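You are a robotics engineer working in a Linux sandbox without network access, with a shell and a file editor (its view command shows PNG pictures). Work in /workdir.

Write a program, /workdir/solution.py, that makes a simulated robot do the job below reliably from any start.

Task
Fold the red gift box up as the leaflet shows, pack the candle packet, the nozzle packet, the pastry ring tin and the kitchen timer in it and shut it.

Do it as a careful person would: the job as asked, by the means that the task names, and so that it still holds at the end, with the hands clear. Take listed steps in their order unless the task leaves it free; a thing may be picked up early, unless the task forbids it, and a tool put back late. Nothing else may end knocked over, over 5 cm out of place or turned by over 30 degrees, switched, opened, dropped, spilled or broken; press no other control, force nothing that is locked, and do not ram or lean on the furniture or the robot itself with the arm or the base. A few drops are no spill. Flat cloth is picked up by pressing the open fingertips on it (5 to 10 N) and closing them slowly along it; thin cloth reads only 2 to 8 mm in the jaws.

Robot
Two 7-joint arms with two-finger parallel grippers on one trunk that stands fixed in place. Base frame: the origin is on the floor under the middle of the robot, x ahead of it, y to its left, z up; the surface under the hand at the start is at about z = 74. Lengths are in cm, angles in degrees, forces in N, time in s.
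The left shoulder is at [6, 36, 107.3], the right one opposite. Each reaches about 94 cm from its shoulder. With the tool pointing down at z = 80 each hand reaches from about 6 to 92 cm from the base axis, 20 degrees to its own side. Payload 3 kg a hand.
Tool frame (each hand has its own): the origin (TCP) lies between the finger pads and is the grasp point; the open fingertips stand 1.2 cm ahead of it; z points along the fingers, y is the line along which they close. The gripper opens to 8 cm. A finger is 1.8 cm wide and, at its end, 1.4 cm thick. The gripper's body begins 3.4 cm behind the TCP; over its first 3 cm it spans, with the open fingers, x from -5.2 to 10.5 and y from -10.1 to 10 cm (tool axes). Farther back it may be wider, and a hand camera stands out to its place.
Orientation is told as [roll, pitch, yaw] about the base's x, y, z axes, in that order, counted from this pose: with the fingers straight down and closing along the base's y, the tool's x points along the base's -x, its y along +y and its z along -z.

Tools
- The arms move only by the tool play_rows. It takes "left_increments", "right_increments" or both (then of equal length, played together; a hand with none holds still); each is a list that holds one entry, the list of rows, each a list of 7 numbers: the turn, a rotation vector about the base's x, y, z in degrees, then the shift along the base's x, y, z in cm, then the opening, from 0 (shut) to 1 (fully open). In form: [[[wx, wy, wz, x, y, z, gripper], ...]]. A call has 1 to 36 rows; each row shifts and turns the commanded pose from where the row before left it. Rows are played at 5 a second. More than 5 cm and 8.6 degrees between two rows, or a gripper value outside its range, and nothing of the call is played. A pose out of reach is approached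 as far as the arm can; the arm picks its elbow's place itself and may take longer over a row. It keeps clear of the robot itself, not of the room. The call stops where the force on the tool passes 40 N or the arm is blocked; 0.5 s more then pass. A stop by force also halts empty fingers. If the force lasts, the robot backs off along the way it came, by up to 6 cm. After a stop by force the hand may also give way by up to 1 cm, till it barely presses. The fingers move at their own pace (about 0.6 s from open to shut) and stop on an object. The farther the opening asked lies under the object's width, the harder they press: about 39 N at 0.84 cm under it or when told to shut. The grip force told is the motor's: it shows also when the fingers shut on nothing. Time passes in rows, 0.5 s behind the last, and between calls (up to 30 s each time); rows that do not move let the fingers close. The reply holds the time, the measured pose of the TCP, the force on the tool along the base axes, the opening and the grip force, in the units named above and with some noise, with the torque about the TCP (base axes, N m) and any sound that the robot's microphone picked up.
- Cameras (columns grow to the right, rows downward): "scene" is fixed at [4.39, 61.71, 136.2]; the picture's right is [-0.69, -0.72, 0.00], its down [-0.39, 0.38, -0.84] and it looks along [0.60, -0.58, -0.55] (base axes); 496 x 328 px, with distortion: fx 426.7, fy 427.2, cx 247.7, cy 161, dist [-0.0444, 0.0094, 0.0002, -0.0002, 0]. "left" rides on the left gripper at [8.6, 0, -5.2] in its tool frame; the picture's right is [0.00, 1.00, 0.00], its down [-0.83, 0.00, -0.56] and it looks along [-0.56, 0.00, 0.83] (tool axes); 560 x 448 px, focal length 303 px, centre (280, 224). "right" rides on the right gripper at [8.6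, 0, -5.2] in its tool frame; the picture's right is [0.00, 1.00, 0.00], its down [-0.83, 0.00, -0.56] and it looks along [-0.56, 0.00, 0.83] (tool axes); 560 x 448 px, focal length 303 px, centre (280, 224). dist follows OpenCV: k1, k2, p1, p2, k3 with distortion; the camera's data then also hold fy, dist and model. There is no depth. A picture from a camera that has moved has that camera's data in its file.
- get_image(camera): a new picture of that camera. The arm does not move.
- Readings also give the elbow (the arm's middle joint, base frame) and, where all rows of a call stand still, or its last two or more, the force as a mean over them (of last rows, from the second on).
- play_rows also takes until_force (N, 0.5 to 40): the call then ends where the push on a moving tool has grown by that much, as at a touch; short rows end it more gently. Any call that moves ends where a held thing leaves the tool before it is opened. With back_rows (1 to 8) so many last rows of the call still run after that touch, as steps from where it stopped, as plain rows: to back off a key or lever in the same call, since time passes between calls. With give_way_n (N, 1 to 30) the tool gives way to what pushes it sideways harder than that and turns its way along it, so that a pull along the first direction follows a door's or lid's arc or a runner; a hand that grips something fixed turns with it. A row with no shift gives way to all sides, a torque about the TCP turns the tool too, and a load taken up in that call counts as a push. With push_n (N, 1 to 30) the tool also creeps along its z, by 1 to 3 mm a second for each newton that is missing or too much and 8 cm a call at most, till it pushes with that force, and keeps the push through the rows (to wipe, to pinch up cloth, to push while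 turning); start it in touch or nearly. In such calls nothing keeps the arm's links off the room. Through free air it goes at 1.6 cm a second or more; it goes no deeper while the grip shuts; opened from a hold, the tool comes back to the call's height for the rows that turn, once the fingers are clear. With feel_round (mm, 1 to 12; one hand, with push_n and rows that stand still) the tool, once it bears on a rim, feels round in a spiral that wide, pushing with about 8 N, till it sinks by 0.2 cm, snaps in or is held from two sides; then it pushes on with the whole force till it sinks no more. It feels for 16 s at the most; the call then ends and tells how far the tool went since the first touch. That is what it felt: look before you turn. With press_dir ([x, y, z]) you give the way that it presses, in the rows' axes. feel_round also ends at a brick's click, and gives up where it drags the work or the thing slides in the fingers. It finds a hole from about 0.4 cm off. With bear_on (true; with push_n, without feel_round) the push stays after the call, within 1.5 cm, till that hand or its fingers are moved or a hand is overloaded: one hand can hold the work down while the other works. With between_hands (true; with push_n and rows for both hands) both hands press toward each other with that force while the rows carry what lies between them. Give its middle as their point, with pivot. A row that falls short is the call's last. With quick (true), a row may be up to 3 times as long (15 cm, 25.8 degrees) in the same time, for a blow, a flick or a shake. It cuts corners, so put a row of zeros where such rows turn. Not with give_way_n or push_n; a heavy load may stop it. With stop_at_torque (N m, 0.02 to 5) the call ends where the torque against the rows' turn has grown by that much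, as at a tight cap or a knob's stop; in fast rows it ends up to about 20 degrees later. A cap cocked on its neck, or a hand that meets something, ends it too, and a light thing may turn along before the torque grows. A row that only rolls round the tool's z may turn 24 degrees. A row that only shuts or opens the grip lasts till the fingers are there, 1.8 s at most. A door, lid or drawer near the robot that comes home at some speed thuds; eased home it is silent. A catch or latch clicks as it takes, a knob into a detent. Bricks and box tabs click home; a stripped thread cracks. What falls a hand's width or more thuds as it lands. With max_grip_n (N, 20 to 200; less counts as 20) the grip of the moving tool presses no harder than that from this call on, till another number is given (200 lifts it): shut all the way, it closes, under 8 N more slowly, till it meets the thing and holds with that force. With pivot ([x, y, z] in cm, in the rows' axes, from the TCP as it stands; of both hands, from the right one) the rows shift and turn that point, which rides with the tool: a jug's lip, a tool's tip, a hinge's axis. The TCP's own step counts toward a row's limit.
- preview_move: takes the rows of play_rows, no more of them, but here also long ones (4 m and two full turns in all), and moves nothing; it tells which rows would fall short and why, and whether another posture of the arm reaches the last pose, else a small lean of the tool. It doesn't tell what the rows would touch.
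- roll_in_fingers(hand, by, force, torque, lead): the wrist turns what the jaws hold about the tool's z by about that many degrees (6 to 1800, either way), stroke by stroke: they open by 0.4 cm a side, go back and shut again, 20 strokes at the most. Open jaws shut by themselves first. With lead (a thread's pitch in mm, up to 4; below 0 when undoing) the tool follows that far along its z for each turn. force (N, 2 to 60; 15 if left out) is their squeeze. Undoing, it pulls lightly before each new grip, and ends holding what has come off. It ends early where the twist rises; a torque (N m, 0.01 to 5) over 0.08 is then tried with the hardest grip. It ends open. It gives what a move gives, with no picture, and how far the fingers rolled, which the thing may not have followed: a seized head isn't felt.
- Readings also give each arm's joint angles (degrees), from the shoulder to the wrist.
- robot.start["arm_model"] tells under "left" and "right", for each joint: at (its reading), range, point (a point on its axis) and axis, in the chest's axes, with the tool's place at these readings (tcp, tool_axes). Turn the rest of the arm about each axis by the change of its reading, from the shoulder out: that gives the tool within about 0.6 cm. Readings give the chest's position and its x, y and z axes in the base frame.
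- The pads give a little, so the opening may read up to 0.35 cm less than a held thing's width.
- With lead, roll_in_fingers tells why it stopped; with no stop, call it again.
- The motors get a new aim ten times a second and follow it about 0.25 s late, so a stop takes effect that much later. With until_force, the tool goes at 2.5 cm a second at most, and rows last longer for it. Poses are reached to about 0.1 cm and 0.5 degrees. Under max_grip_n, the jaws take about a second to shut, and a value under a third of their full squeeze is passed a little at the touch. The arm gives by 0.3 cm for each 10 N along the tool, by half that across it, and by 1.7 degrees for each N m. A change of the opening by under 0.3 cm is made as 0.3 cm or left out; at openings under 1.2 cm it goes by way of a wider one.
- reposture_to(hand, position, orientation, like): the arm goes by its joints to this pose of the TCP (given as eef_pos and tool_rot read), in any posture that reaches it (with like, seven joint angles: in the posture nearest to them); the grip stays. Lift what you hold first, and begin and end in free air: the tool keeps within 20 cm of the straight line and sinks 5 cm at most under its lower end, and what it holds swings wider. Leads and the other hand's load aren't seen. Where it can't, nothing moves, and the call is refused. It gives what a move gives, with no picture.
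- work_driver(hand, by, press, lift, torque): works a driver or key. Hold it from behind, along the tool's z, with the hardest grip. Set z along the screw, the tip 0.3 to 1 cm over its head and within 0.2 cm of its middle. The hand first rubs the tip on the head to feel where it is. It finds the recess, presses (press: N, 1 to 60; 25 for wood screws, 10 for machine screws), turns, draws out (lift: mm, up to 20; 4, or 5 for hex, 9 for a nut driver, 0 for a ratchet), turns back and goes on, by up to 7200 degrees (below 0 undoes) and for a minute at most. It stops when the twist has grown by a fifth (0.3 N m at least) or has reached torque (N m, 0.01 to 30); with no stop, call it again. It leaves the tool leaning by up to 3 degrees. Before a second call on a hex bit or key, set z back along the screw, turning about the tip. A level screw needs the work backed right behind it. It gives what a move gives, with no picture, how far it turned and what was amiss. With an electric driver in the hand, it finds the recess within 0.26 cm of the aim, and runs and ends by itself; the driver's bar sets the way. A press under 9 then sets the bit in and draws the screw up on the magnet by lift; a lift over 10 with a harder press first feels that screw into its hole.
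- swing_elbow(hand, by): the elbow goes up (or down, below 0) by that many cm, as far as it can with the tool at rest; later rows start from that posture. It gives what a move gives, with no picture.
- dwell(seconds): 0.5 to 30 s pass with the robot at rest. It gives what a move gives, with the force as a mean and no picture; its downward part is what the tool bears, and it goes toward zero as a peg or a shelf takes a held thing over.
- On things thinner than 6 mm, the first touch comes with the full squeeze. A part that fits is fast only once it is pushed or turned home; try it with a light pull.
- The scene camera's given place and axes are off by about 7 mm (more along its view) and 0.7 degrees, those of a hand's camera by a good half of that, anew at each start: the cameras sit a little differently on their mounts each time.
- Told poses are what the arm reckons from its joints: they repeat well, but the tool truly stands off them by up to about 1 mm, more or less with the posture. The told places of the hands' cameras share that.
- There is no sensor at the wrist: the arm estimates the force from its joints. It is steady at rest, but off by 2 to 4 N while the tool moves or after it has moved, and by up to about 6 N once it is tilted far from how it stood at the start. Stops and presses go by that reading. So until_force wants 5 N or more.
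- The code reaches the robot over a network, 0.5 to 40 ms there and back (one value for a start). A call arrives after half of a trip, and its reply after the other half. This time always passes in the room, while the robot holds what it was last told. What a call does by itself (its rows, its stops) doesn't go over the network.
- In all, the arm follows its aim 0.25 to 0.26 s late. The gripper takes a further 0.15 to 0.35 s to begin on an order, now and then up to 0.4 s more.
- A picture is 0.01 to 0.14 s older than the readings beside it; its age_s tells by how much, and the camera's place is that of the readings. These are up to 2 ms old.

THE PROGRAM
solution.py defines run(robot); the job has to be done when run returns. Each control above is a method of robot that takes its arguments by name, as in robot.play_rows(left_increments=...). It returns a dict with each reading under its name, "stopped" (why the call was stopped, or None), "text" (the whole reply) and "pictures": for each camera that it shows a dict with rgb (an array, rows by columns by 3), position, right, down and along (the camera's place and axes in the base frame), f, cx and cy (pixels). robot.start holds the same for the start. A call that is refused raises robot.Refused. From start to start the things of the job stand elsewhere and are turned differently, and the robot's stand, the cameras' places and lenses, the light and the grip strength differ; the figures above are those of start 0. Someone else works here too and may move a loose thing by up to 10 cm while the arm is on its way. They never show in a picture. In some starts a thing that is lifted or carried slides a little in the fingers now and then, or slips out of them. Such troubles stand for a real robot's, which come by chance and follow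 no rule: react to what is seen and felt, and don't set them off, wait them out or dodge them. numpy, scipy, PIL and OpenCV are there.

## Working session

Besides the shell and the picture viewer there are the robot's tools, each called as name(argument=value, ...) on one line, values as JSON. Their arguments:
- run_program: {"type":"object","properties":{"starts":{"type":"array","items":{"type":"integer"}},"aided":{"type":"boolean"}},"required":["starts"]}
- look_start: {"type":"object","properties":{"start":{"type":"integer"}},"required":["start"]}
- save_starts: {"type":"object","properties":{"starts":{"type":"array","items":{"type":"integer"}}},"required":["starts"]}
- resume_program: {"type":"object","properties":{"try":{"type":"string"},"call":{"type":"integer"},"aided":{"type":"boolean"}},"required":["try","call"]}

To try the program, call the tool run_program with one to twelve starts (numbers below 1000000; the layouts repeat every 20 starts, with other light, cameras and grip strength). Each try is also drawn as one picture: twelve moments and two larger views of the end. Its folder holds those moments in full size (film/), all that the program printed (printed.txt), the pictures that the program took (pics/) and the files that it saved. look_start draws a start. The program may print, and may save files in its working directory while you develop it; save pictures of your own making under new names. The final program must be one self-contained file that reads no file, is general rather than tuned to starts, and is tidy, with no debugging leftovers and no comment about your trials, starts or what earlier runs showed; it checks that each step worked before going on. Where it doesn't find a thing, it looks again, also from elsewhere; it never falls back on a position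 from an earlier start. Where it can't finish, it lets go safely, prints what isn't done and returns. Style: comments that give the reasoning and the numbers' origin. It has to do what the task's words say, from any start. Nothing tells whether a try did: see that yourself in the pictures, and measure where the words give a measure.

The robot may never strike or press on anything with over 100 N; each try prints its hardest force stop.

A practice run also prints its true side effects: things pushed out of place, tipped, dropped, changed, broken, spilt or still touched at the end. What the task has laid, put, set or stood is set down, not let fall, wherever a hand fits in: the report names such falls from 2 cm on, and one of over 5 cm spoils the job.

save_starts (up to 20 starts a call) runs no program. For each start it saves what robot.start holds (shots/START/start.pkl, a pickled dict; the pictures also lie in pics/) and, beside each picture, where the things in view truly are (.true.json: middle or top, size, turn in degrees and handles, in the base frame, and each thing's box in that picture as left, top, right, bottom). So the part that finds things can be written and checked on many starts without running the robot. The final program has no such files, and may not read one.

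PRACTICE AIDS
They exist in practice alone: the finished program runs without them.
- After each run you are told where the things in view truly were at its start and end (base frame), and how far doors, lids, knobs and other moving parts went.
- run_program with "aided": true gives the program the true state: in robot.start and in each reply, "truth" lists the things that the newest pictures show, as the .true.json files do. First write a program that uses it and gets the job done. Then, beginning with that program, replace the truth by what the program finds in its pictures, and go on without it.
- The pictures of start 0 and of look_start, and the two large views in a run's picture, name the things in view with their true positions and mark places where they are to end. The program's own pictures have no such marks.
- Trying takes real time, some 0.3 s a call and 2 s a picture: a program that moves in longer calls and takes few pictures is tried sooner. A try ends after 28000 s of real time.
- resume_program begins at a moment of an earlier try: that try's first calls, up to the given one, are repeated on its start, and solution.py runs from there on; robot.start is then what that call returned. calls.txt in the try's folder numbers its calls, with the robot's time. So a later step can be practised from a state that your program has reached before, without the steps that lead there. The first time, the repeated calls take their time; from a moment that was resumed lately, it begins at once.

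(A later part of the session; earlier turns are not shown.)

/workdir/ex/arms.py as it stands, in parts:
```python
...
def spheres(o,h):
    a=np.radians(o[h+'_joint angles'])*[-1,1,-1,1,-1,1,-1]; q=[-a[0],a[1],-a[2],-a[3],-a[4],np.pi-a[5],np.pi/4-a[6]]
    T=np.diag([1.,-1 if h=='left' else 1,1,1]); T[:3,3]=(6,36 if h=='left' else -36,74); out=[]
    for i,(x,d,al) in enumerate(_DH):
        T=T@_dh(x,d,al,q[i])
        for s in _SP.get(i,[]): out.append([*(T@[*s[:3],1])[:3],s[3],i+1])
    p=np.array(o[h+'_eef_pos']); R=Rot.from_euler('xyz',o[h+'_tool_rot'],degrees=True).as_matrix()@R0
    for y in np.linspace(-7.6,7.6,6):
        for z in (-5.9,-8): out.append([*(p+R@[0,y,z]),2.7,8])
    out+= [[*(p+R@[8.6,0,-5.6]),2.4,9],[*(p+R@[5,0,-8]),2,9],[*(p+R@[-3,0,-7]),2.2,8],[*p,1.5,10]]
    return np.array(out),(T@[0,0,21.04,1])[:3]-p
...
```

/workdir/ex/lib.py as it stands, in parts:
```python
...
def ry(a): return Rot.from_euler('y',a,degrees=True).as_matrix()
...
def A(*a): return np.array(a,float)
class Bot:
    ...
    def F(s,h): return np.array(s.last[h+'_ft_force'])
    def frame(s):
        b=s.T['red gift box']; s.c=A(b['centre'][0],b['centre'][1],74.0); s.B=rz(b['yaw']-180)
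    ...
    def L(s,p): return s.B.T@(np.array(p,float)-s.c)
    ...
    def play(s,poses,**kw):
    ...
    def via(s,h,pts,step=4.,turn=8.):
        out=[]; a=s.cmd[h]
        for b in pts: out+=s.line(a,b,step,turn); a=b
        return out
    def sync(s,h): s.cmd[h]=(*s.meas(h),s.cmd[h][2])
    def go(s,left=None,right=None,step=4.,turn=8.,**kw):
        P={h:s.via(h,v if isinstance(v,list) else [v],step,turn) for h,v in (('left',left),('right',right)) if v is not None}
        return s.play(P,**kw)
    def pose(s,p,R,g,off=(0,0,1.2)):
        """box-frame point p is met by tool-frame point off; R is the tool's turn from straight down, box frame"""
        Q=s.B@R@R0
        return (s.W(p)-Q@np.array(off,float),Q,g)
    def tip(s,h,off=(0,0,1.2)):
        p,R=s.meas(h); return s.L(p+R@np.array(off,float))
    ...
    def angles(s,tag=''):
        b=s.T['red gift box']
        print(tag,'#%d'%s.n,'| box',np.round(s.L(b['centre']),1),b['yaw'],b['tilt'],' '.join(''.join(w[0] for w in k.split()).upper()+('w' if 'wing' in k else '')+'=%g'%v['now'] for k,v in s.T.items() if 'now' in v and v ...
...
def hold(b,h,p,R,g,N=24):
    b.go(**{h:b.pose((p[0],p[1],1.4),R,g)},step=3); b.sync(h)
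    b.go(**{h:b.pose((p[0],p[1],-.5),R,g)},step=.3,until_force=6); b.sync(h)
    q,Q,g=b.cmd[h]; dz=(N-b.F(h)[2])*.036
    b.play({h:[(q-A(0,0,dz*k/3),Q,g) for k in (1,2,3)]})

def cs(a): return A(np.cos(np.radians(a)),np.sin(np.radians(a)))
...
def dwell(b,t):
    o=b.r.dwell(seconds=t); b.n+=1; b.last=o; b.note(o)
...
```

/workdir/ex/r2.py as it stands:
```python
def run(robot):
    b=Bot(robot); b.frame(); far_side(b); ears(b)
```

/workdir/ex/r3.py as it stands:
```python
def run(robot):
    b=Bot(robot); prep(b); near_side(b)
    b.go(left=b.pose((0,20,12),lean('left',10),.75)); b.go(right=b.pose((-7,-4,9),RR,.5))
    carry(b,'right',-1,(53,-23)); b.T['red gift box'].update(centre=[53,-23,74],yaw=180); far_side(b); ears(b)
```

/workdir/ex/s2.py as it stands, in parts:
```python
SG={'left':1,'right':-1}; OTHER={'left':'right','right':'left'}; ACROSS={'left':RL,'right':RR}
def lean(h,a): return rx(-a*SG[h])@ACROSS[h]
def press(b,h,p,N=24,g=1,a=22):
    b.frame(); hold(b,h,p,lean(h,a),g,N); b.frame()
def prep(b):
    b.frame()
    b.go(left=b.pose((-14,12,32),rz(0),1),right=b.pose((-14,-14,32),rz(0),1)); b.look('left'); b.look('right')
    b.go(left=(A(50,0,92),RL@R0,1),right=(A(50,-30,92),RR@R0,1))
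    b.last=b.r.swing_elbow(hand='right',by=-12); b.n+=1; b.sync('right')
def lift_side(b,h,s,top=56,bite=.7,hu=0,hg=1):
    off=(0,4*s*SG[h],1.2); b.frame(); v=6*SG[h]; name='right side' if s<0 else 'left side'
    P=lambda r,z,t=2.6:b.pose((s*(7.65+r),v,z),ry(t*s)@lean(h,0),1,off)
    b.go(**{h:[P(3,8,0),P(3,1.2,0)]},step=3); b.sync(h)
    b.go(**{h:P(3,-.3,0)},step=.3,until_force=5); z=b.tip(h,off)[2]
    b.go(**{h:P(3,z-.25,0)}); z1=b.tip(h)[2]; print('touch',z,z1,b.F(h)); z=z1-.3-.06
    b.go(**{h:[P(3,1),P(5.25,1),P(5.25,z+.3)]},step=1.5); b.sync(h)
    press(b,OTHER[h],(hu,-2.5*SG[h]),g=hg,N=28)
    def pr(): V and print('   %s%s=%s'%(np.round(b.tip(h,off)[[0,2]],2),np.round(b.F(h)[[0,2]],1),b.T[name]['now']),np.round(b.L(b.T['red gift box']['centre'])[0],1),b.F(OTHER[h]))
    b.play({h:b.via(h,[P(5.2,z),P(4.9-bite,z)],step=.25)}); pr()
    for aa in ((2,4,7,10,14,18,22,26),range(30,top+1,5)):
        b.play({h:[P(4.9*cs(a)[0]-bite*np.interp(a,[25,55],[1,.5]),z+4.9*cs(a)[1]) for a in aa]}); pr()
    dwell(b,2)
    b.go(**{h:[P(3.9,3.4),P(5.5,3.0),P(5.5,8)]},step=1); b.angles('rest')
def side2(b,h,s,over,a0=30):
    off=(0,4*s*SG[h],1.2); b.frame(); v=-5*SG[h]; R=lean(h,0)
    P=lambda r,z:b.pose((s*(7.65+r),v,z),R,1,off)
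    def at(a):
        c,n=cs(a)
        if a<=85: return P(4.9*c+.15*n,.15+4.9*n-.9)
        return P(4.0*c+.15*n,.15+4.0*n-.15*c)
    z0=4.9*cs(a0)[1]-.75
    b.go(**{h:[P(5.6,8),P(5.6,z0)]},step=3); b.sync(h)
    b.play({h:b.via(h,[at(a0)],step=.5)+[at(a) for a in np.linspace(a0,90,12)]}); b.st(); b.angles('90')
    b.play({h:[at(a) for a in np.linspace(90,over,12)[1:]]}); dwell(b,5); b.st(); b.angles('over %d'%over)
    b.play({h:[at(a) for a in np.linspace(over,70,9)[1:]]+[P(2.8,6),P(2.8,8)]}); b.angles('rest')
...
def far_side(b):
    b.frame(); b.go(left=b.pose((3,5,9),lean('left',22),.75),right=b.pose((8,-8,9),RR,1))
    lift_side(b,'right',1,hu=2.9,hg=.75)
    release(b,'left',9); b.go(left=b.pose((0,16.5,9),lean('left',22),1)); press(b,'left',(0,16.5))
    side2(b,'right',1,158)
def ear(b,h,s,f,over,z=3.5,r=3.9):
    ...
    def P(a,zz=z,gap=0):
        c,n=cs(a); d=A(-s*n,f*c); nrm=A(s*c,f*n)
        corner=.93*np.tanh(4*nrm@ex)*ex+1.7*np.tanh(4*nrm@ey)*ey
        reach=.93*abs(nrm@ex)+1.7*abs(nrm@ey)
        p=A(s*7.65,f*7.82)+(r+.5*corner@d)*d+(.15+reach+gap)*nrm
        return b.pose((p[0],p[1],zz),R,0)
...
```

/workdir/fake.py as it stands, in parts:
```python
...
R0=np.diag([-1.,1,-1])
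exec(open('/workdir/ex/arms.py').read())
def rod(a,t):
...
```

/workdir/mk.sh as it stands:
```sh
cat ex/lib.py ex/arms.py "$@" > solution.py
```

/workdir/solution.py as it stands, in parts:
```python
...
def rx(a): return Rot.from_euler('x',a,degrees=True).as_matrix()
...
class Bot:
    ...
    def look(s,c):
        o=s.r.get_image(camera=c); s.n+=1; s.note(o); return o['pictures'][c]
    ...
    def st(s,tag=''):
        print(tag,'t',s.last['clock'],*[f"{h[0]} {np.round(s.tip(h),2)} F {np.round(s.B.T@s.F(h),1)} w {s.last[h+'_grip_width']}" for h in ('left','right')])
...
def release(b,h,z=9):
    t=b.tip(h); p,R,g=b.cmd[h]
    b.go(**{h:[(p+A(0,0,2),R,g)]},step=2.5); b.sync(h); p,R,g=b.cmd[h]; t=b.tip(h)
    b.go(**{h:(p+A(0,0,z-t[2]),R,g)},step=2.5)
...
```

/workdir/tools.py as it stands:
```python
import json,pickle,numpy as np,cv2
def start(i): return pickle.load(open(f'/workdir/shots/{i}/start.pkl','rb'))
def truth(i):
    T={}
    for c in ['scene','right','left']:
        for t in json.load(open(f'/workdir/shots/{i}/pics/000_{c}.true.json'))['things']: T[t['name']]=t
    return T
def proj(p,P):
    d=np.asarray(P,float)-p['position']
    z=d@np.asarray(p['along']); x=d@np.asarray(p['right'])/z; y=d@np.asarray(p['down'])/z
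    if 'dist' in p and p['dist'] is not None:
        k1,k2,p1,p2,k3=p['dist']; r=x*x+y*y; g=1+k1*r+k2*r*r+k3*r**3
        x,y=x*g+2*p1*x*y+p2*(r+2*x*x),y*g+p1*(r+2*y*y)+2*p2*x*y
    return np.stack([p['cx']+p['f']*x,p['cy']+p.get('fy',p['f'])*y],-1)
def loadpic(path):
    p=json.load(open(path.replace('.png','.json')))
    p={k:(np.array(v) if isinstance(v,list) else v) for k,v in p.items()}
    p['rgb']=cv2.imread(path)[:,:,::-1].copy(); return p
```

```bash
cd /workdir
python - <<'EOF'
s=open('/workdir/ex/lib.py').read()
s=s.replace('''    q,Q,g=b.cmd[h]; dz=(N-b.F(h)[2])*.036
    b.play({h:[(q-A(0,0,dz*k/3),Q,g) for k in (1,2,3)]})
''','''    b.play({h:[b.cmd[h]]*6},push_n=N,bear_on=True,press_dir=[0,0,-1])
''')
open('/workdir/ex/lib.py','w').write(s)
s=open('/workdir/ex/s2.py').read()
a=s.index('def lift_side'); c=s.index('def side2')
s=s[:a]+'''def lift_side(b,h,s,top=56,bite=.7,hu=0,hg=1):
    b.frame(); v=6*SG[h]; name='right side' if s<0 else 'left side'; y=s*SG[h]
    press(b,OTHER[h],(hu,-2.5*SG[h]),g=hg)
    off=(0,-1.4*y,1.2); P=lambda r,z:b.pose((s*(7.65+r),v,z),ry(-1*s)@lean(h,0),0,off)
    def pr(): V and print('   %s%s=%s'%(np.round(b.tip(h,off)[[0,2]],2),np.round(b.F(h)[[0,2]],1),b.T[name]['now']),np.round(b.L(b.T['red gift box']['centre'])[0],1),b.F(OTHER[h]))
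    b.go(**{h:[P(2,8),P(2,1.2)]},step=3); b.sync(h)
    b.go(**{h:P(2,-.3)},step=.3,until_force=5); z=b.tip(h,off)[2]-.3-.12
    b.go(**{h:[P(2,1),P(5.4,1),P(5.4,z+.4)]},step=1.5); b.sync(h)
    b.play({h:b.via(h,[P(5.3,z),P(4.9-bite,z)],step=.25)}); pr()
    b.play({h:[P(4.9*cs(a)[0]-bite,z+4.9*cs(a)[1]) for a in (2,4,7,10,13,16,19,22,24)]}); pr()
    dwell(b,2); pr()
    b.go(**{h:[P(4.5,1),P(5.6,.8),P(5.6,3)]},step=.5); b.angles('A')
    off=(0,4*y,1.2); P=lambda r,z:b.pose((s*(7.65+r),v,z),ry(2.6*s)@lean(h,0),1,off)
    b.go(**{h:[P(5.5,3),P(5.5,3),P(5.5,3),P(5.5,.2)]},step=2); b.sync(h)
    b.play({h:b.via(h,[P(5.3,.2),P(4.4,.2)],step=.25)}); pr()
    b.play({h:[P(4.9*cs(a)[0]-np.interp(a,[25,55],[.5,.3]),.2+4.9*(cs(a)[1]-.12)) for a in (9,12,15,18,22,26,*range(30,top+1,5))]}); pr()
    dwell(b,2)
    b.go(**{h:[P(3.9,2.9),P(5.5,2.6),P(5.5,8)]},step=1); b.angles('rest')
'''+s[c:]
s=s.replace("    side2(b,'right',1,158)","    assert b.T['left side']['now']>15; side2(b,'right',1,158)")
open('/workdir/ex/s2.py','w').write(s)
EOF
sed 's/assert b.T..left side....now..>15; //' ex/s2.py > /tmp/s2.py; sh mk.sh /tmp/s2.py ex/r3.py && python fake.py solution.py 9 | cut -c1-160 | grep -v '#'| grep -v '=.*\['; sh mk.sh ex/s2.py ex/r2.py
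```

```text
== start 9
 t 47.4 l [-3.8  -5.    4.15] F [0. 0. 0.] w 8.0 r [  0.   -15.     0.04] F [0. 0. 0.] w 8.0
 t 55.1 l [-0.12 -5.    2.04] F [0. 0. 0.] w 8.0 r [  0.   -15.     0.04] F [0. 0. 0.] w 8.0
 t 109.9 l [-0.   16.5   0.04] F [0. 0. 0.] w 8.0 r [3.8  5.   4.15] F [0. 0. 0.] w 8.0
 t 117.6 l [-0.   16.5   0.04] F [0. 0. 0.] w 8.0 r [-0.01  5.    1.79] F [0. 0. 0.] w 8.0
calls 91 time 184
```

resume_program(try="032_start9", call=39, aided=true)

```text
start 9: the program ran to its end; ended at 186 s after 50 calls; force stops 0; side effects: gift lid is still touched; picture: runs/034_start9/film.png
truly, at the start (base frame, cm): red gift box middle [51.3, -20.3, 74.1], turned 175.0 degrees; candle packet middle [52.9, 28.6, 75.4], turned -85.0 degrees; red gift box inside top [51.3, -20.5, 74.3], turned 175.0 degrees; nozzle packet middle [46.8, 14.3, 75.4], turned -80.0 degrees; pastry ring tin middle [45.2, 27.7, 75.4], turned -173.0 degrees; kitchen timer middle [54.5, 15.2, 75.4], turned -173.0 degrees; white goods tray middle [50.0, 21.2, 74.6], turned -173.0 degrees; red gift box right side middle [41.2, -19.4, 74.1], turned to -0.0 degrees (shut 90.0, open 0.0); red gift box back wall middle [50.4, -30.9, 74.1], turned to -0.0 degrees (shut 90.0, open 0.0); red gift box left side middle [61.4, -21.2, 74.1], turned to -0.0 degrees (shut 90.0, open 0.0); red gift box front wall middle [52.2, -9.7, 74.1], turned to -0.0 degrees (shut 90.0, open 0.0); red gift box right back ear middle [40.3, -30.0, 74.1], turned to 0.0 degrees (shut 90.0, open 0.0); red gift box wall top middle [52.5, -6.9, 74.1], turned to -0.0 degrees (shut 90.0, open 0.0); red gift box right front ear middle [42.2, -8.7, 74.1], turned to -0.0 degrees (shut 90.0, open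 0.0); red gift box left back ear middle [60.5, -31.7, 74.1], turned to 0.0 degrees (shut 90.0, open 0.0); red gift box left front ear middle [62.3, -10.5, 74.1], turned to -0.0 degrees (shut 90.0, open 0.0)
truly, at the end (base frame, cm): red gift box middle [53.7, -23.1, 74.2], turned -180.0 degrees; candle packet middle [52.9, 28.6, 75.4], turned -85.0 degrees; red gift box inside top [53.7, -23.3, 74.3], turned -180.0 degrees; nozzle packet middle [46.8, 14.3, 75.4], turned -80.0 degrees; pastry ring tin middle [45.2, 27.7, 75.4], turned -173.0 degrees; kitchen timer middle [54.5, 15.2, 75.4], turned -173.0 degrees; red gift box lid middle [53.9, -43.9, 74.1], turned to 0.0 degrees (shut 90.0, open 0.0); red gift box right front ear middle [48.5, -15.1, 77.0], turned to 84.3 degrees (shut 90.0, open 0.0); red gift box back wall middle [53.8, -33.8, 74.1], turned to -0.0 degrees (shut 90.0, open 0.0); red gift box left lid wing middle [63.0, -44.1, 74.2], turned to 0.1 degrees (shut 90.0, open 0.0); red gift box right lid wing middle [44.8, -44.2, 74.2], turned to 0.1 degrees (shut 90.0, open 0.0); red gift box front wall middle [53.7, -12.5, 74.2], turned to 0.0 degrees (shut 90.0, open 0.0); red gift box left back ear middle [59.1, -31.3, 76.9], turned to 81.9 degrees (shut 90.0, open 0.0); red gift box wall top middle [53.6, -9.7, 74.2], turned to -0.0 degrees (shut 90.0, open 0.0); red gift box right back ear middle [48.5, -31.0, 77.0], turned to 90.0 degrees (shut 90.0, open 0.0); red gift box inner wall middle [53.6, -7.0, 74.2], turned to 0.1 degrees (shut 90.0, open 0.0)
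truly, parts that move: red gift box right side turns from 90 (shut) to 0 (open) degrees: -0 at the start, -0 to 84.6 on the way, 80.7 at the end; red gift box back wall turns from 90 (shut) to 0 (open) degrees: -0 at the start, -0.2 to -0 on the way, -0 at the end; red gift box left side turns from 90 (shut) to 0 (open) degrees: -0 at the start, -0 to 148.4 on the way, 82.1 at the end; red gift box front wall turns from 90 (shut) to 0 (open) degrees: -0 at the start, -0 to -0 on the way, 0 at the end; red gift box right back ear turns from 90 (shut) to 0 (open) degrees: 0 at the start, -7.5 to 155.5 on the way, 90 at the end; red gift box wall top turns from 90 (shut) to 0 (open) degrees: -0 at the start, -0.1 to -0 on the way, -0 at the end; red gift box right front ear turns from 90 (shut) to 0 (open) degrees: -0 at the start, -7.2 to 146 on the way, 84.3 at the end; red gift box left back ear turns from 90 (shut) to 0 (open) degrees: 0 at the start, -27.9 to 141.7 on the way, 81.9 at the end
   [12.22  0.02][10.7  1. ]=-0.0 -0.1 [-2.6  4.3 23.6]
   [11.71  1.9 ][ 9.6 -0.3]=22.4 -0.2 [-3.4  4.4 22.8]
   [11.71  1.91][9.2 0.1]=22.5 -0.2 [-3.6  4.4 23.2]
A #11 | box [-0.2 -0.1  0.1] 179.0 0 RS=84.1 RBE=-7.5 RFE=-7.2 LS=8.7
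   [12.17  0.21][1.5 0.7]=9.6 -0.2 [-2.6  4.  24.1]
   [10.24  3.55][ 2.7 -2.7]=55.7 -0.2 [-2.5  3.9 24.2]
rest #16 | box [-0.2 -0.1  0.1] 179.0 0 RS=84.1 RBE=-7.5 RFE=-7.2 LS=27.8
 t 108.8 l [-0.05 16.49  0.62] F [-4.9  1.5 23. ] w 7.99 r [3.89 4.95 4.23] F [1.9 1.8 1.9] w 7.99
90 #24 | box [0.  0.  0.2] 179.0 0 RS=84.1 RBE=-7.5 RFE=-7.2 LS=88.6
 t 117.2 l [-0.05 16.49  0.62] F [-4.6  1.3 22.7] w 7.99 r [0.24 5.   2.31] F [ 4.5 -0.6 11. ] w 7.99
over 158 #26 | box [0.  0.  0.1] 179.0 0 RS=84.1 RBE=-7.5 RFE=-7.2 LFE=-27.8 LS=148.4 LBE=-27.9
rest #27 | box [0.  0.  0.2] 179.0 0 RS=84.1 RBE=-7.5 RFE=-7.2 LFE=-10.5 LS=85.5 LBE=-10.7
ear over 145 #30 | box [-0.2 -0.   0.2] 178.0 0 RS=84.1 RBE=-7.4 RFE=-7.2 LFE=-10.5 LS=86.3 LBE=141.1
ear rest #31 | box [-0.2 -0.   0.2] 178.0 0 RS=84.1 RBE=-7.4 RFE=-7.2 LFE=-10.5 LS=81.4 LBE=81.9
ear over 152 #34 | box [1.  0.1 0.2] -179.0 0 RS=78.4 RBE=154.8 RFE=-7.2 LFE=-10.5 LS=81.4 LBE=81.9
ear rest #35 | box [1.  0.1 0.2] -179.0 0 RS=76.7 RBE=90 RFE=-7.2 LFE=-10.5 LS=81.4 LBE=81.9
ear over 145 #45 | box [0.  0.  0.2] -179.0 0 RS=76.7 RBE=90 LFE=138.6 LS=87.4 LBE=81.9
ear rest #46 | box [0.  0.  0.2] -179.0 0 RBE=90 RFE=-7.2 LFE=80.3 LS=82.1 LBE=81.9
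ear over 152 #49 | box [ 0.1 -0.   0.2] -180.0 0 RS=84.1 RBE=90 RFE=145.3 LFE=80.3 LBE=81.9
ear rest #50 | box [ 0.1 -0.   0.2] -180.0 0 RS=80.7 RBE=90 RFE=84.3 LFE=80.3 LBE=81.9
```

```bash
cd /workdir && python -c "
import cv2,glob,numpy as np
from tools import *
out=[]
for f in [sorted(glob.glob('runs/026*/pics/*_left.png'))[k] for k in (0,2)]:
    p=loadpic(f); im=cv2.imread(f); K=1.6
    z=cv2.resize(im,None,fx=K,fy=K,interpolation=cv2.INTER_CUBIC); z=(255*(z/255.)**.8).astype(np.uint8)
    for x in np.arange(-12,12.1,2):
        for h in np.arange(-1.2,13.1,2):
            q=(proj(p,[50+x,-25,95+h])+.5)*K; cv2.circle(z,tuple(q.astype(int)),2,(0,0,255),-1)
    out.append(z[250:])
cv2.imwrite('v/a.png',np.hstack(out))
"
```

```text
(no output)
```

View /workdir/v/a.png

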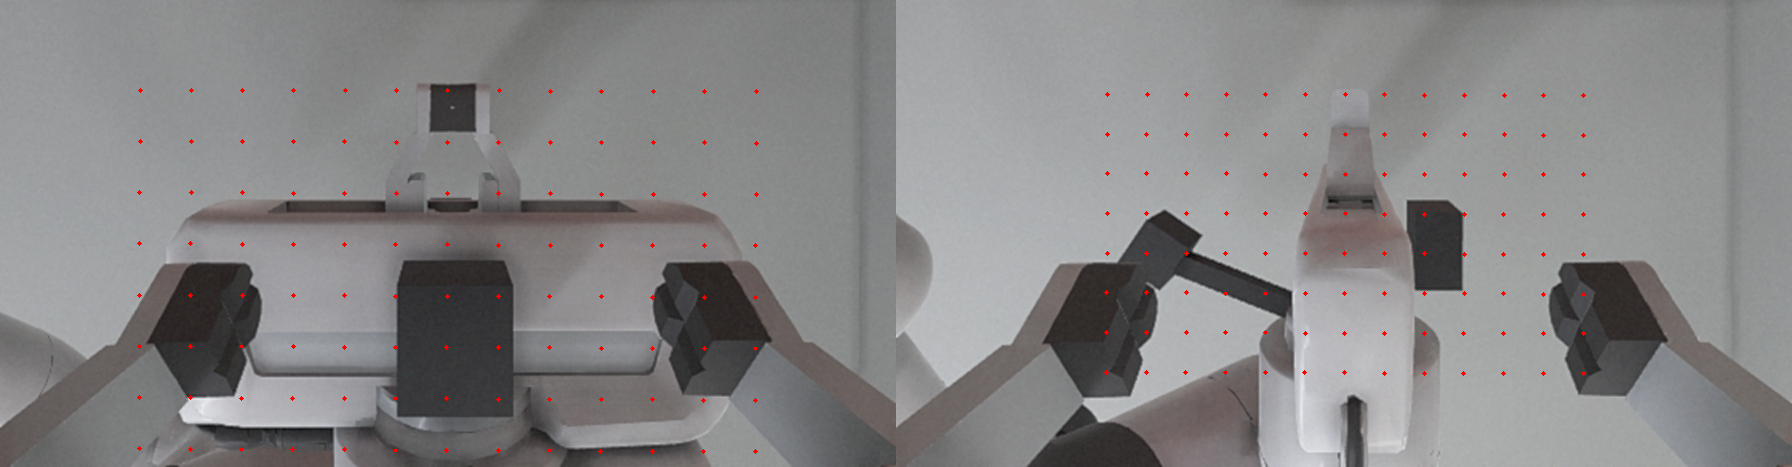

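```bash
cd /workdir
python - <<'EOF'
s=open('/workdir/ex/arms.py').read()
s=s.replace("for z in (-5.9,-8): out.append([*(p+R@[0,y,z]),2.7,8])","for z in (-5.8,-8.5): out.append([*(p+R@[0,y,z]),2.5,8])")
s=s.replace("[*(p+R@[-3,0,-7]),2.2,8]","[*(p+R@[-3.8,0,-5.4]),2,11],[*(p+R@[-3.8,0,-7.3]),2,11]").replace("[*(p+R@[8.6,0,-5.6]),2.4,9]","[*(p+R@[9,0,-6.5]),2.2,9]")
open('/workdir/ex/arms.py','w').write(s)
EOF
cat > ex/s3.py <<'EOF'
def palm(b,h,v,a=20,N=22):
    b.frame(); R=lean(h,a); vv=v-2.7*SG[h]
    b.go(**{h:[b.pose((0,vv,8),R,0),b.pose((0,vv,2.4),R,0)]},step=3); b.sync(h)
    b.go(**{h:b.pose((0,vv,.3),R,0)},step=.3,until_force=6); b.sync(h)
    b.play({h:[b.cmd[h]]*6},push_n=N,bear_on=True,press_dir=[0,0,-1]); b.st('palm'); b.angles(); b.frame()
def front_lift(b):
    h='left'; off=(0,-1.4,1.2); P=lambda v,z,t=-1,u=0:b.pose((u,v,z),rx(-t),0,off)
    b.go(left=[P(15,9),P(15,1.2)],step=3); b.sync(h)
    b.go(left=P(15,-.3),step=.3,until_force=5); z=b.tip(h,off)[2]-.3-.12
    b.go(left=[P(15,1),P(19,1),P(19,z+.4)],step=1.5); b.sync(h)
    b.play({h:b.via(h,[P(18.9,z),P(17.85,z)],step=.25)}); b.st('bite'); b.angles()
    for aa in ((1,2,4,6,8,11,14,17,20),range(24,57,4)):
        b.play({h:[P(8.15+r*cs(a)[0],z+r*cs(a)[1]) for a in aa for r in [np.interp(a,[0,20,50],[9.7,9.6,9.5])]]}); b.st(); b.angles()
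    dwell(b,2)
    b.go(left=[P(16,5.8),P(18,4),P(19,4)],step=1); b.angles('rest')
def front_roll(b,u=-3.5):
    h='left'; off=(0,-1.4,1.2); P=lambda v,z,t=20:b.pose((u,v,z),rx(-t),0,off)
    b.go(left=[P(19,3.4)],step=2); b.sync(h)
    b.play({h:b.via(h,[P(17.3,3.4)],step=.5)+[P(8.15+r*cs(a)[0],.15+r*cs(a)[1]) for a in range(24,91,4) for r in [np.interp(a,[20,90],[9.6,9.3])]]}); b.st(); b.angles('up')
    b.play({h:[P(7.9-4*cs(f)[1]+.15*cs(f)[0],5.2+4*cs(f)[0]+.15*cs(f)[1]) for f in range(10,61,8)]}); b.st(); b.angles('60')
EOF
cat > ex/r2.py <<'EOF'
def run(robot):
    b=Bot(robot); b.frame()
    b.go(left=b.pose((0,17,12),rx(1),0)); release(b,'right',8)
    palm(b,'right',-5.2); front_lift(b); front_roll(b); b.look('scene'); b.look('left')
EOF
cat > ex/r3.py <<'EOF'
def run(robot):
    b=Bot(robot); prep(b); b.T['red gift box'].update(centre=[53,-23,74],yaw=180); b.frame()
    b.go(left=b.pose((0,17,12),rx(1),0),right=b.pose((0,-17,8),lean('right',22),1))
    palm(b,'right',-5.2); front_lift(b); front_roll(b)
EOF
sh mk.sh ex/s2.py ex/s3.py ex/r3.py && python fake.py solution.py 9 | cut -c1-160 | grep -v '#'| grep -v ' t '; sh mk.sh ex/s2.py ex/s3.py ex/r2.py; tail -1 runs/034*/calls.txt
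```

```text
== start 9
  CLEAR 20 (2.4, 8, 7)
  call 20 clear (2.4, 8, 7) short {'l': np.float64(0.0)} limit {'l': 53, 'r': 27}
calls 20 time 36
89 186.3 s play_rows
```

resume_program(try="034_start9", call=89, aided=true)

```text
start 9: the program ran to its end; ended at 220 s after 19 calls; force stops 0; side effects: gift right side is still touched; gift left side is still touched; picture: runs/035_start9/film.png
truly, at the start (base frame, cm): red gift box middle [51.3, -20.3, 74.1], turned 175.0 degrees; candle packet middle [52.9, 28.6, 75.4], turned -85.0 degrees; red gift box inside top [51.3, -20.5, 74.3], turned 175.0 degrees; nozzle packet middle [46.8, 14.3, 75.4], turned -80.0 degrees; pastry ring tin middle [45.2, 27.7, 75.4], turned -173.0 degrees; kitchen timer middle [54.5, 15.2, 75.4], turned -173.0 degrees; white goods tray middle [50.0, 21.2, 74.6], turned -173.0 degrees; red gift box right side middle [41.2, -19.4, 74.1], turned to -0.0 degrees (shut 90.0, open 0.0); red gift box back wall middle [50.4, -30.9, 74.1], turned to -0.0 degrees (shut 90.0, open 0.0); red gift box left side middle [61.4, -21.2, 74.1], turned to -0.0 degrees (shut 90.0, open 0.0); red gift box front wall middle [52.2, -9.7, 74.1], turned to -0.0 degrees (shut 90.0, open 0.0); red gift box right back ear middle [40.3, -30.0, 74.1], turned to 0.0 degrees (shut 90.0, open 0.0); red gift box wall top middle [52.5, -6.9, 74.1], turned to -0.0 degrees (shut 90.0, open 0.0); red gift box right front ear middle [42.2, -8.7, 74.1], turned to -0.0 degrees (shut 90.0, open 0.0); red gift box left back ear middle [60.5, -31.7, 74.1], turned to 0.0 degrees (shut 90.0, open 0.0); red gift box left front ear middle [62.3, -10.5, 74.1], turned to -0.0 degrees (shut 90.0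, open 0.0)
truly, at the end (base frame, cm): red gift box middle [53.7, -23.2, 74.1], turned -180.0 degrees; candle packet middle [52.9, 28.6, 75.4], turned -85.0 degrees; red gift box inside top [53.7, -23.3, 74.3], turned -180.0 degrees; nozzle packet middle [46.8, 14.3, 75.4], turned -80.0 degrees; pastry ring tin middle [45.2, 27.7, 75.4], turned -173.0 degrees; kitchen timer middle [54.5, 15.2, 75.4], turned -173.0 degrees; red gift box right front ear middle [48.6, -15.1, 77.0], turned to 84.3 degrees (shut 90.0, open 0.0); red gift box right back ear middle [48.5, -31.0, 77.0], turned to 90.0 degrees (shut 90.0, open 0.0); red gift box left back ear middle [59.2, -31.3, 77.0], turned to 81.9 degrees (shut 90.0, open 0.0); red gift box back wall middle [53.8, -33.8, 74.2], turned to 0.0 degrees (shut 90.0, open 0.0); red gift box left side middle [61.8, -23.1, 76.6], turned to 79.9 degrees (shut 90.0, open 0.0); red gift box right side middle [45.7, -23.2, 76.6], turned to 82.1 degrees (shut 90.0, open 0.0); red gift box front wall middle [53.7, -12.5, 74.2], turned to 0.0 degrees (shut 90.0, open 0.0); red gift box left front ear middle [58.9, -14.8, 77.1], turned to 80.3 degrees (shut 90.0, open 0.0); red gift box wall top middle [53.6, -9.8, 74.2], turned to 8.1 degrees (shut 90.0, open 0.0); red gift box inner wall middle [53.6, -7.0, 74.5], turned to -1.6 degrees (shut 90.0, open 0.0)
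truly, parts that move: red gift box right side turns from 90 (shut) to 0 (open) degrees: -0 at the start, -0 to 84.6 on the way, 82.1 at the end; red gift box back wall turns from 90 (shut) to 0 (open) degrees: -0 at the start, -0.2 to -0 on the way, 0 at the end; red gift box left side turns from 90 (shut) to 0 (open) degrees: -0 at the start, -0 to 148.4 on the way, 79.9 at the end; red gift box front wall turns from 90 (shut) to 0 (open) degrees: -0 at the start, -0 to 5.2 on the way, 0 at the end; red gift box right back ear turns from 90 (shut) to 0 (open) degrees: 0 at the start, -7.5 to 155.5 on the way, 90 at the end; red gift box wall top turns from 90 (shut) to 0 (open) degrees: -0 at the start, -0.1 to 13.6 on the way, 8.1 at the end; red gift box right front ear turns from 90 (shut) to 0 (open) degrees: -0 at the start, -7.2 to 146 on the way, 84.3 at the end; red gift box left back ear turns from 90 (shut) to 0 (open) degrees: 0 at the start, -27.9 to 141.7 on the way, 81.9 at the end
palm t 196.7 l [ 0.09 17.01 11.91] F [ 1.  -1.1  1.5] w 0.0 r [ 0.17 -2.66  1.07] F [-0.4 -3.3 21.1] w 0.0
 #6 | box [0.  0.  0.1] -180.0 0 RFE=84.3 LBE=81.9 RBE=90 LFE=80.3 RS=82.3 LS=79.8
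bite t 203.2 l [ 0.06 19.68  0.04] F [-1.8 12.7  6.4] w 0.0 r [ 0.17 -2.64  1.07] F [-0.6 -4.1 23.1] w 0.0
 #10 | box [0.  0.  0.1] -180.0 0 RFE=84.3 LBE=81.9 RBE=90 LFE=80.3 RS=82.1 LS=80
 t 205.5 l [ 0.09 18.88  3.19] F [0.6 9.2 3.2] w 0.0 r [ 0.18 -2.7   1.07] F [-0.6 -3.7 20.8] w 0.0
 #11 | box [-0.  -0.1  0.1] -180.0 0 RFE=84.3 FW=5.2 LBE=81.9 WT=13.6 RBE=90 IW=13.2 LFE=80.3 RS=82.2 LS=79.9
 t 207.8 l [ 0.   14.82  7.8 ] F [ 1.4 -0.4 -0.1] w 0.0 r [ 0.18 -2.7   1.07] F [-0.2 -3.2 20.8] w 0.0
 #12 | box [-0.  -0.1  0.1] -180.0 0 RFE=84.3 LBE=81.9 WT=8.1 RBE=90 IW=-1.6 LFE=80.3 RS=82.2 LS=79.9
rest #14 | box [-0.  -0.1  0.1] -180.0 0 RFE=84.3 LBE=81.9 WT=8.1 RBE=90 IW=-1.6 LFE=80.3 RS=82.1 LS=80
 t 218.4 l [-3.55  9.79  8.98] F [ 0.9  0.1 -0.6] w 0.0 r [ 0.17 -2.67  1.07] F [-0.8 -3.  21.3] w 0.0
up #16 | box [-0.  -0.1  0.1] -180.0 0 RFE=84.3 LBE=81.9 WT=8.1 RBE=90 IW=-1.6 LFE=80.3 RS=82 LS=80
  CLEAR 17 (2.3, 8, 7)
 t 220.3 l [-3.49  5.92  6.91] F [ 1.7 -1.2  0.9] w 0.0 r [ 0.18 -2.67  1.07] F [-0.6 -2.8 21.4] w 0.0
60 #17 | box [-0.  -0.1  0.1] -180.0 0 RFE=84.3 LBE=81.9 WT=8.1 RBE=90 IW=-1.6 LFE=80.3 RS=82.1 LS=79.9
```

```bash
cd /workdir
python - <<'EOF'
s=open('/workdir/ex/s3.py').read()
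s=s[:s.index('def front_lift')]+'''def front_lift(b):
    h='left'; off=(0,-1.4,1.2); P=lambda v,z,t=-1,u=0:b.pose((u,v,z),rx(-t),0,off)
    b.go(left=[P(15,9),P(15,1.2)],step=3); b.sync(h)
    b.go(left=P(15,-.3),step=.3,until_force=5); z=b.tip(h,off)[2]-.3-.12
    b.go(left=[P(15,1),P(19,1),P(19,z+.4)],step=1.5); b.sync(h)
    b.play({h:b.via(h,[P(18.9,z),P(17.85,z)],step=.25)+[P(8.15+r*cs(a)[0],z+r*cs(a)[1]) for a in (1,2,4,6,8,11,14,17,20,22) for r in [np.interp(a,[0,20],[9.7,9.6])]]})
    dwell(b,3); b.st(); b.angles('A')
    b.go(left=[P(18,1.8),P(18.6,.8),P(19.3,.6),P(19.3,3)],step=.6); b.angles('rest')
    off=(0,4,1.2); P=lambda v,z,t=2.6,u=0:b.pose((u,v,z),rx(-t),1,off)
    b.go(left=[P(19.3,3),P(19.3,3),P(19.3,3),P(19.3,.2)],step=2); b.sync(h)
    b.play({h:b.via(h,[P(18.8,.2),P(18.0,.2)],step=.25)}); b.st('bite'); b.angles()
    for aa in ((7,10,13,16,20,24,28),range(32,71,4)):
        b.play({h:[P(8.15+r*cs(a)[0],r*cs(a)[1]-.6) for a in aa for r in [np.interp(a,[4,20,40,70],[9.85,9.6,9.4,9.3])]]}); b.st(); b.angles()
    dwell(b,2)
    b.go(left=[P(14,7),P(17,4.5),P(18.5,4.5),P(18.5,9)],step=1); b.angles('rest')
def front_roll(b,u=-3.5):
    h='left'; off=(0,-1.4,1.2); P=lambda v,z,t=20:b.pose((u,v,z),rx(-t),0,off)
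    b.go(left=[P(18.5,9),P(18.5,9),P(18.5,3.6)],step=2); b.sync(h)
    arc=lambda f:(7.9-4*cs(f)[1]+.15*cs(f)[0],5.2+4*cs(f)[0]+.15*cs(f)[1])
    for aa in (range(24,65,4),range(68,106,4)):
        b.play({h:b.via(h,[P(8.15+r*cs(a)[0],.15+r*cs(a)[1]) for a in aa for r in [np.interp(a,[24,100],[9.0,8.6])]],step=.8)}); b.st(); b.angles('up')
    b.play({h:[P(*arc(f)) for f in range(40,71,6)]}); b.st(); b.angles('70')
def front_close(b,u=-3.5):
    h='left'; release(b,'right',9); b.go(right=b.pose((0,-14,9),lean('right',20),0)); b.angles('free')
    off=(0,-1.4,1.2); P=lambda v,z,t=20:b.pose((u,v,z),rx(-t),0,off)
    arc=lambda f:(7.9-4*cs(f)[1]+.15*cs(f)[0],5.2+4*cs(f)[0]+.15*cs(f)[1])
    b.play({h:[P(*arc(f),t) for f,t in zip(np.linspace(70,88,6),np.linspace(20,0,6))]}); b.st(); b.angles('88')
    J=lambda vi,z,w:b.pose((u,vi+w/2,z),np.eye(3),w/8)
    v0,z0=arc(88); v0+=1.4
    b.play({h:[J(v0-.6*k,z0,4.0*k) for k in np.linspace(0,1,10)]}); b.st(); b.angles('open')
    for ff in (range(96,137,5),range(140,177,5)):
        rows=[]
        for f in ff:
            r=np.interp(f,[90,150],[2.8,3.4]); vi=7.48-r*cs(f)[1]+.15*cs(f)[0]; rows.append(J(vi,5.07+r*cs(f)[0]+.15*cs(f)[1],np.interp(f,[96,130],[8.7,8.35])-vi))
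        b.play({h:rows},max_grip_n=25); b.st(); b.angles('f %d'%f)
    b.play({h:[J(7.81,1.7,0)]*3},max_grip_n=25); b.st(); b.angles('pinch')
    b.play({h:[J(6.8,1.7,2)]*3}); b.go(left=J(6.8,8,2)); b.angles('done')
'''
open('/workdir/ex/s3.py','w').write(s)
EOF
sed -i 's/front_roll(b)$/front_roll(b); front_close(b)/' ex/r3.py
cat > ex/r2.py <<'EOF'
def run(robot):
    b=Bot(robot); b.frame()
    front_lift(b); front_roll(b); front_close(b); b.look('scene'); b.look('left')
EOF
sh mk.sh ex/s2.py ex/s3.py ex/r3.py && python fake.py solution.py 9 | cut -c1-160 | grep -v '#'| grep -v ' t '; sh mk.sh ex/s2.py ex/s3.py ex/r2.py; sed -n 93,97p runs/035*/calls.txt
```

```text
== start 9
  CLEAR 19 (0.9, 8, 7)
  CLEAR 25 (1.9, 8, 7)
  CLEAR 26 (1.3, 8, 11)
  CLEAR 27 (-0.3, 8, 11)
  call 18 clear (2.8, 8, 11) short {'l': np.float64(0.0)} limit {'l': 57, 'r': 27}
  call 19 clear (0.9, 8, 7) short {'l': np.float64(0.0)} limit {'l': 57, 'r': 27}
  call 21 clear (1.6, 8, 7) short {'l': np.float64(0.0)} limit {'l': 65, 'r': 27}
  call 25 clear (1.9, 8, 7) short {'l': np.float64(0.0)} limit {'l': 52, 'r': 27}
  call 26 clear (1.3, 8, 11) short {'r': np.float64(0.0)} limit {'l': 52, 'r': 29}
  call 27 clear (-0.3, 8, 11) short {'r': np.float64(0.0)} limit {'l': 52, 'r': 32}
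  call 28 clear (2.3, 8, 11) short {'r': np.float64(0.0)} limit {'l': 52, 'r': 31}
calls 35 time 65
93 193.0 s play_rows
94 195.0 s play_rows
95 196.7 s play_rows
96 198.2 s play_rows
97 199.7 s play_rows
```

```bash
cd /workdir && python - <<'EOF'
s=open('/workdir/ex/s3.py').read()
s=s.replace('u=-3.5','u=-5').replace("range(32,71,4)","range(32,66,4)").replace("r*cs(a)[1]-.6) for","r*cs(a)[1]-.6,np.interp(a,[25,60],[2.6,20])) for").replace("[P(14,7),P(17,4.5),P(18.5,4.5),P(18.5,9)]","[P(14,7,20),P(17,4.5,10),P(18.5,4.5),P(18.5,9)]")
s=s.replace("release(b,'right',9); b.go(right=b.pose((0,-14,9),lean('right',20),0));","p,R,g=b.cmd['right']; b.go(right=[(p+b.B@A(0,-1,2),R,g),(p+b.B@A(0,-3.2,4.6),R,g),(p+b.B@A(0,-12,6),R,g)],step=2.6); b.sync('right');")
open('/workdir/ex/s3.py','w').write(s)
EOF
sh mk.sh ex/s2.py ex/s3.py ex/r3.py && python fake.py solution.py 9 | cut -c1-160 | grep -v '#'| grep -v ' t '|grep -v CLEAR; sh mk.sh ex/s2.py ex/s3.py ex/r2.py
```

```text
== start 9
  call 18 clear (2.9, 8, 11) short {'l': np.float64(0.0)} limit {'l': 58, 'r': 27}
  call 25 clear (2.6, 8, 7) short {'l': np.float64(0.0)} limit {'l': 51, 'r': 27}
  call 26 clear (2.7, 8, 11) short {'r': np.float64(0.0)} limit {'l': 51, 'r': 31}
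calls 33 time 64
```

resume_program(try="035_start9", call=95, aided=true)

```text
start 9: the program ran to its end; ended at 250 s after 26 calls; force stops 0; side effects: gift front is still touched; gift inner is still touched; picture: runs/036_start9/film.png
truly, at the start (base frame, cm): red gift box middle [51.3, -20.3, 74.1], turned 175.0 degrees; candle packet middle [52.9, 28.6, 75.4], turned -85.0 degrees; red gift box inside top [51.3, -20.5, 74.3], turned 175.0 degrees; nozzle packet middle [46.8, 14.3, 75.4], turned -80.0 degrees; pastry ring tin middle [45.2, 27.7, 75.4], turned -173.0 degrees; kitchen timer middle [54.5, 15.2, 75.4], turned -173.0 degrees; white goods tray middle [50.0, 21.2, 74.6], turned -173.0 degrees; red gift box right side middle [41.2, -19.4, 74.1], turned to -0.0 degrees (shut 90.0, open 0.0); red gift box back wall middle [50.4, -30.9, 74.1], turned to -0.0 degrees (shut 90.0, open 0.0); red gift box left side middle [61.4, -21.2, 74.1], turned to -0.0 degrees (shut 90.0, open 0.0); red gift box front wall middle [52.2, -9.7, 74.1], turned to -0.0 degrees (shut 90.0, open 0.0); red gift box right back ear middle [40.3, -30.0, 74.1], turned to 0.0 degrees (shut 90.0, open 0.0); red gift box wall top middle [52.5, -6.9, 74.1], turned to -0.0 degrees (shut 90.0, open 0.0); red gift box right front ear middle [42.2, -8.7, 74.1], turned to -0.0 degrees (shut 90.0, open 0.0); red gift box left back ear middle [60.5, -31.7, 74.1], turned to 0.0 degrees (shut 90.0, open 0.0); red gift box left front ear middle [62.3, -10.5, 74.1], turned to -0.0 degrees (shut 90.0, open 0.0)
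truly, at the end (base frame, cm): red gift box middle [53.7, -22.1, 79.0], turned 180.0 degrees; red gift box right front ear middle [49.0, -14.8, 82.8], turned to 89.5 degrees (shut 90.0, open 0.0); red gift box front wall middle [53.8, -14.5, 82.8], turned to 88.7 degrees (shut 90.0, open 0.0); red gift box inner wall middle [53.8, -16.1, 82.8], turned to 67.9 degrees (shut 90.0, open 0.0); red gift box wall top middle [53.8, -15.2, 85.2], turned to 91.0 degrees (shut 90.0, open 0.0); red gift box back wall middle [53.7, -32.6, 77.1], turned to 1.3 degrees (shut 90.0, open 0.0); red gift box lid middle [53.6, -42.6, 75.7], turned to 1.4 degrees (shut 90.0, open 0.0); red gift box right side middle [46.1, -22.5, 81.4], turned to 89.2 degrees (shut 90.0, open 0.0); red gift box left back ear middle [58.6, -30.7, 79.9], turned to 81.5 degrees (shut 90.0, open 0.0); red gift box right back ear middle [48.8, -30.3, 80.0], turned to 89.5 degrees (shut 90.0, open 0.0); red gift box left lid wing middle [62.7, -43.0, 75.6], turned to 0.1 degrees (shut 90.0, open 0.0); red gift box right lid wing middle [44.5, -42.9, 75.8], turned to 0.1 degrees (shut 90.0, open 0.0); red gift box left side middle [61.4, -22.6, 81.3], turned to 89.2 degrees (shut 90.0, open 0.0); red gift box lid flap middle [53.5, -52.2, 74.5], turned to 0.0 degrees (shut 90.0, open 0.0); red gift box leaflet middle [87.2, -13.3, 87.3], turned -92.0 degrees
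truly, parts that move: red gift box right side turns from 90 (shut) to 0 (open) degrees: -0 at the start, -0 to 90.1 on the way, 89.2 at the end; red gift box back wall turns from 90 (shut) to 0 (open) degrees: -0 at the start, -0 to 1.3 on the way, 1.3 at the end; red gift box left side turns from 90 (shut) to 0 (open) degrees: -0 at the start, -0 to 89.2 on the way, 89.2 at the end; red gift box front wall turns from 90 (shut) to 0 (open) degrees: -0 at the start, -0 to 89.6 on the way, 88.7 at the end; red gift box right back ear turns from 90 (shut) to 0 (open) degrees: 0 at the start, 0 to 90 on the way, 89.5 at the end; red gift box wall top turns from 90 (shut) to 0 (open) degrees: -0 at the start, -0 to 97.3 on the way, 91 at the end; red gift box right front ear turns from 90 (shut) to 0 (open) degrees: -0 at the start, -0 to 94.5 on the way, 89.5 at the end; red gift box left back ear turns from 90 (shut) to 0 (open) degrees: 0 at the start, 0 to 81.9 on the way, 81.5 at the end
82.3 RFE=84.3 LFE=80.3 IW=0.9 WT=0.8
 t 217.5 l [ 0.21 12.88  4.16] F [2.  5.4 1.9] w 7.99 r [ 0.17 -2.67  1.07] F [-0.5 -4.  20.9] w 0.0
 #9 | box [-0.  -0.1  0.1] -180.0 0 RBE=90 LBE=81.9 LS=79.8 RS=82.2 RFE=84.3 LFE=80.3 IW=16.2 WT=26.5 FW=3.1
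 t 219.8 l [0.06 8.53 9.16] F [2.1 1.4 1.3] w 7.99 r [ 0.17 -2.67  1.07] F [-0.4 -3.8 21. ] w 0.0
 #10 | box [-0.  -0.1  0.1] -180.0 0 RBE=90 LBE=81.9 LS=79.7 RS=82.3 RFE=84.3 LFE=80.3 IW=15.1 WT=39.8 FW=35.9
rest #12 | box [-0.  -0.1  0.1] -180.0 0 RBE=90 LBE=81.9 LS=79.8 RS=82.2 RFE=84.3 LFE=80.3 IW=4.2 WT=19.5 FW=16.3
 t 230.8 l [-5.08 13.39  7.59] F [ 1.5  0.8 -1.1] w 0.0 r [ 0.19 -2.66  1.06] F [-0.4 -2.7 23. ] w 0.0
up #14 | box [-0.  -0.1  0.1] -180.0 0 RBE=90 LBE=81.9 LS=79.5 RS=82.4 RFE=84.3 LFE=80.3 IW=8.2 WT=29.7 FW=46.3
 t 233.3 l [-5.02  7.4   8.17] F [2.1 1.  1.9] w 0.0 r [ 0.19 -2.65  1.06] F [-0.4 -2.9 23.1] w 0.0
up #15 | box [-0.  -0.1  0.1] -180.0 0 RBE=90 LBE=81.9 LS=79.5 RS=82.4 RFE=88.2 LFE=87.8 IW=10.9 WT=35.4 FW=82.4
 t 235.0 l [-5.02  5.48  6.59] F [ 2.9 -1.6  9. ] w 0.0 r [ 0.18 -2.65  1.06] F [-1.1 -3.  23.1] w 0.0
70 #16 | box [-0.  -0.1  0.1] -180.0 0 RBE=90 LBE=81.9 LS=79.7 RS=82.2 RFE=93.3 LFE=94.8 IW=27.7 WT=41.3 FW=89.6
free #17 | box [-0.  -0.1  0.1] -180.0 0 RBE=90 LBE=81.9 RS=82.1 RFE=93.3 LFE=94.5 IW=25.6 WT=45.2 FW=89.1
 t 238.7 l [-5.07  5.23  5.71] F [-0.1 -0.6  6.6] w 0.0 r [ -0.05 -14.54   6.19] F [ 0.1 -0.2  0.6] w 0.0
88 #18 | box [-0.  -0.1  0.1] -180.0 0 RBE=90 LBE=81.9 RS=83.1 RFE=94.5 LFE=94.5 IW=31.6 WT=57.1 FW=88.7
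 t 241.2 l [-5.06  6.67  5.63] F [ 0.7 -5.1  2.9] w 4.03 r [ -0.05 -14.54   6.19] F [ 0.1 -0.2  0.6] w 0.0
open #19 | box [-0.  -0.7  0.1] -179.0 0 RBE=89.8 LBE=81.7 RS=84.3 RFE=94 LFE=93.8 IW=27 WT=62.7 FW=88.2
 t 243.5 l [-5.06  6.65  3.12] F [ 0.6 -2.3  5.3] w 3.27 r [ -0.05 -14.54   6.19] F [ 0.1 -0.2  0.5] w 0.0
f 136 #20 | box [-0.  -0.4  0.1] -180.0 0 RBE=89.7 LBE=81.6 RS=90.1 RFE=90.1 LFE=90 IW=37.7 WT=97.3 FW=88.4
 t 245.6 l [-5.06  7.36  2.19] F [ 1.  -5.9 10.2] w 2.01 r [ -0.06 -14.54   6.2 ] F [ 0.2 -0.1  0.5] w 0.0
f 175 #21 | box [0.  0.  0.1] 180.0 0 RBE=89.6 LBE=81.5 RS=90 RFE=89.5 LFE=89.5 IW=63.3 WT=96.1 FW=88.8
 t 246.7 l [-5.07  7.48  2.19] F [-0.1 -6.3  9.5] w 1.95 r [ -0.06 -14.54   6.2 ] F [ 0.1 -0.1  0.6] w 0.0
pinch #22 | box [0.  0.1 0.1] 180.0 0 RBE=89.6 LBE=81.5 RS=89.7 RFE=89.5 LFE=89.5 IW=66.3 WT=94 FW=88.8
done #24 | box [0.  0.9 5. ] 180.0 10 RBE=89.5 LBE=81.5 BW=1.3 RS=89.2 RFE=89.5 LFE=89.5 IW=67.9 WT=90.9 FW=88.7 L=1.4
```

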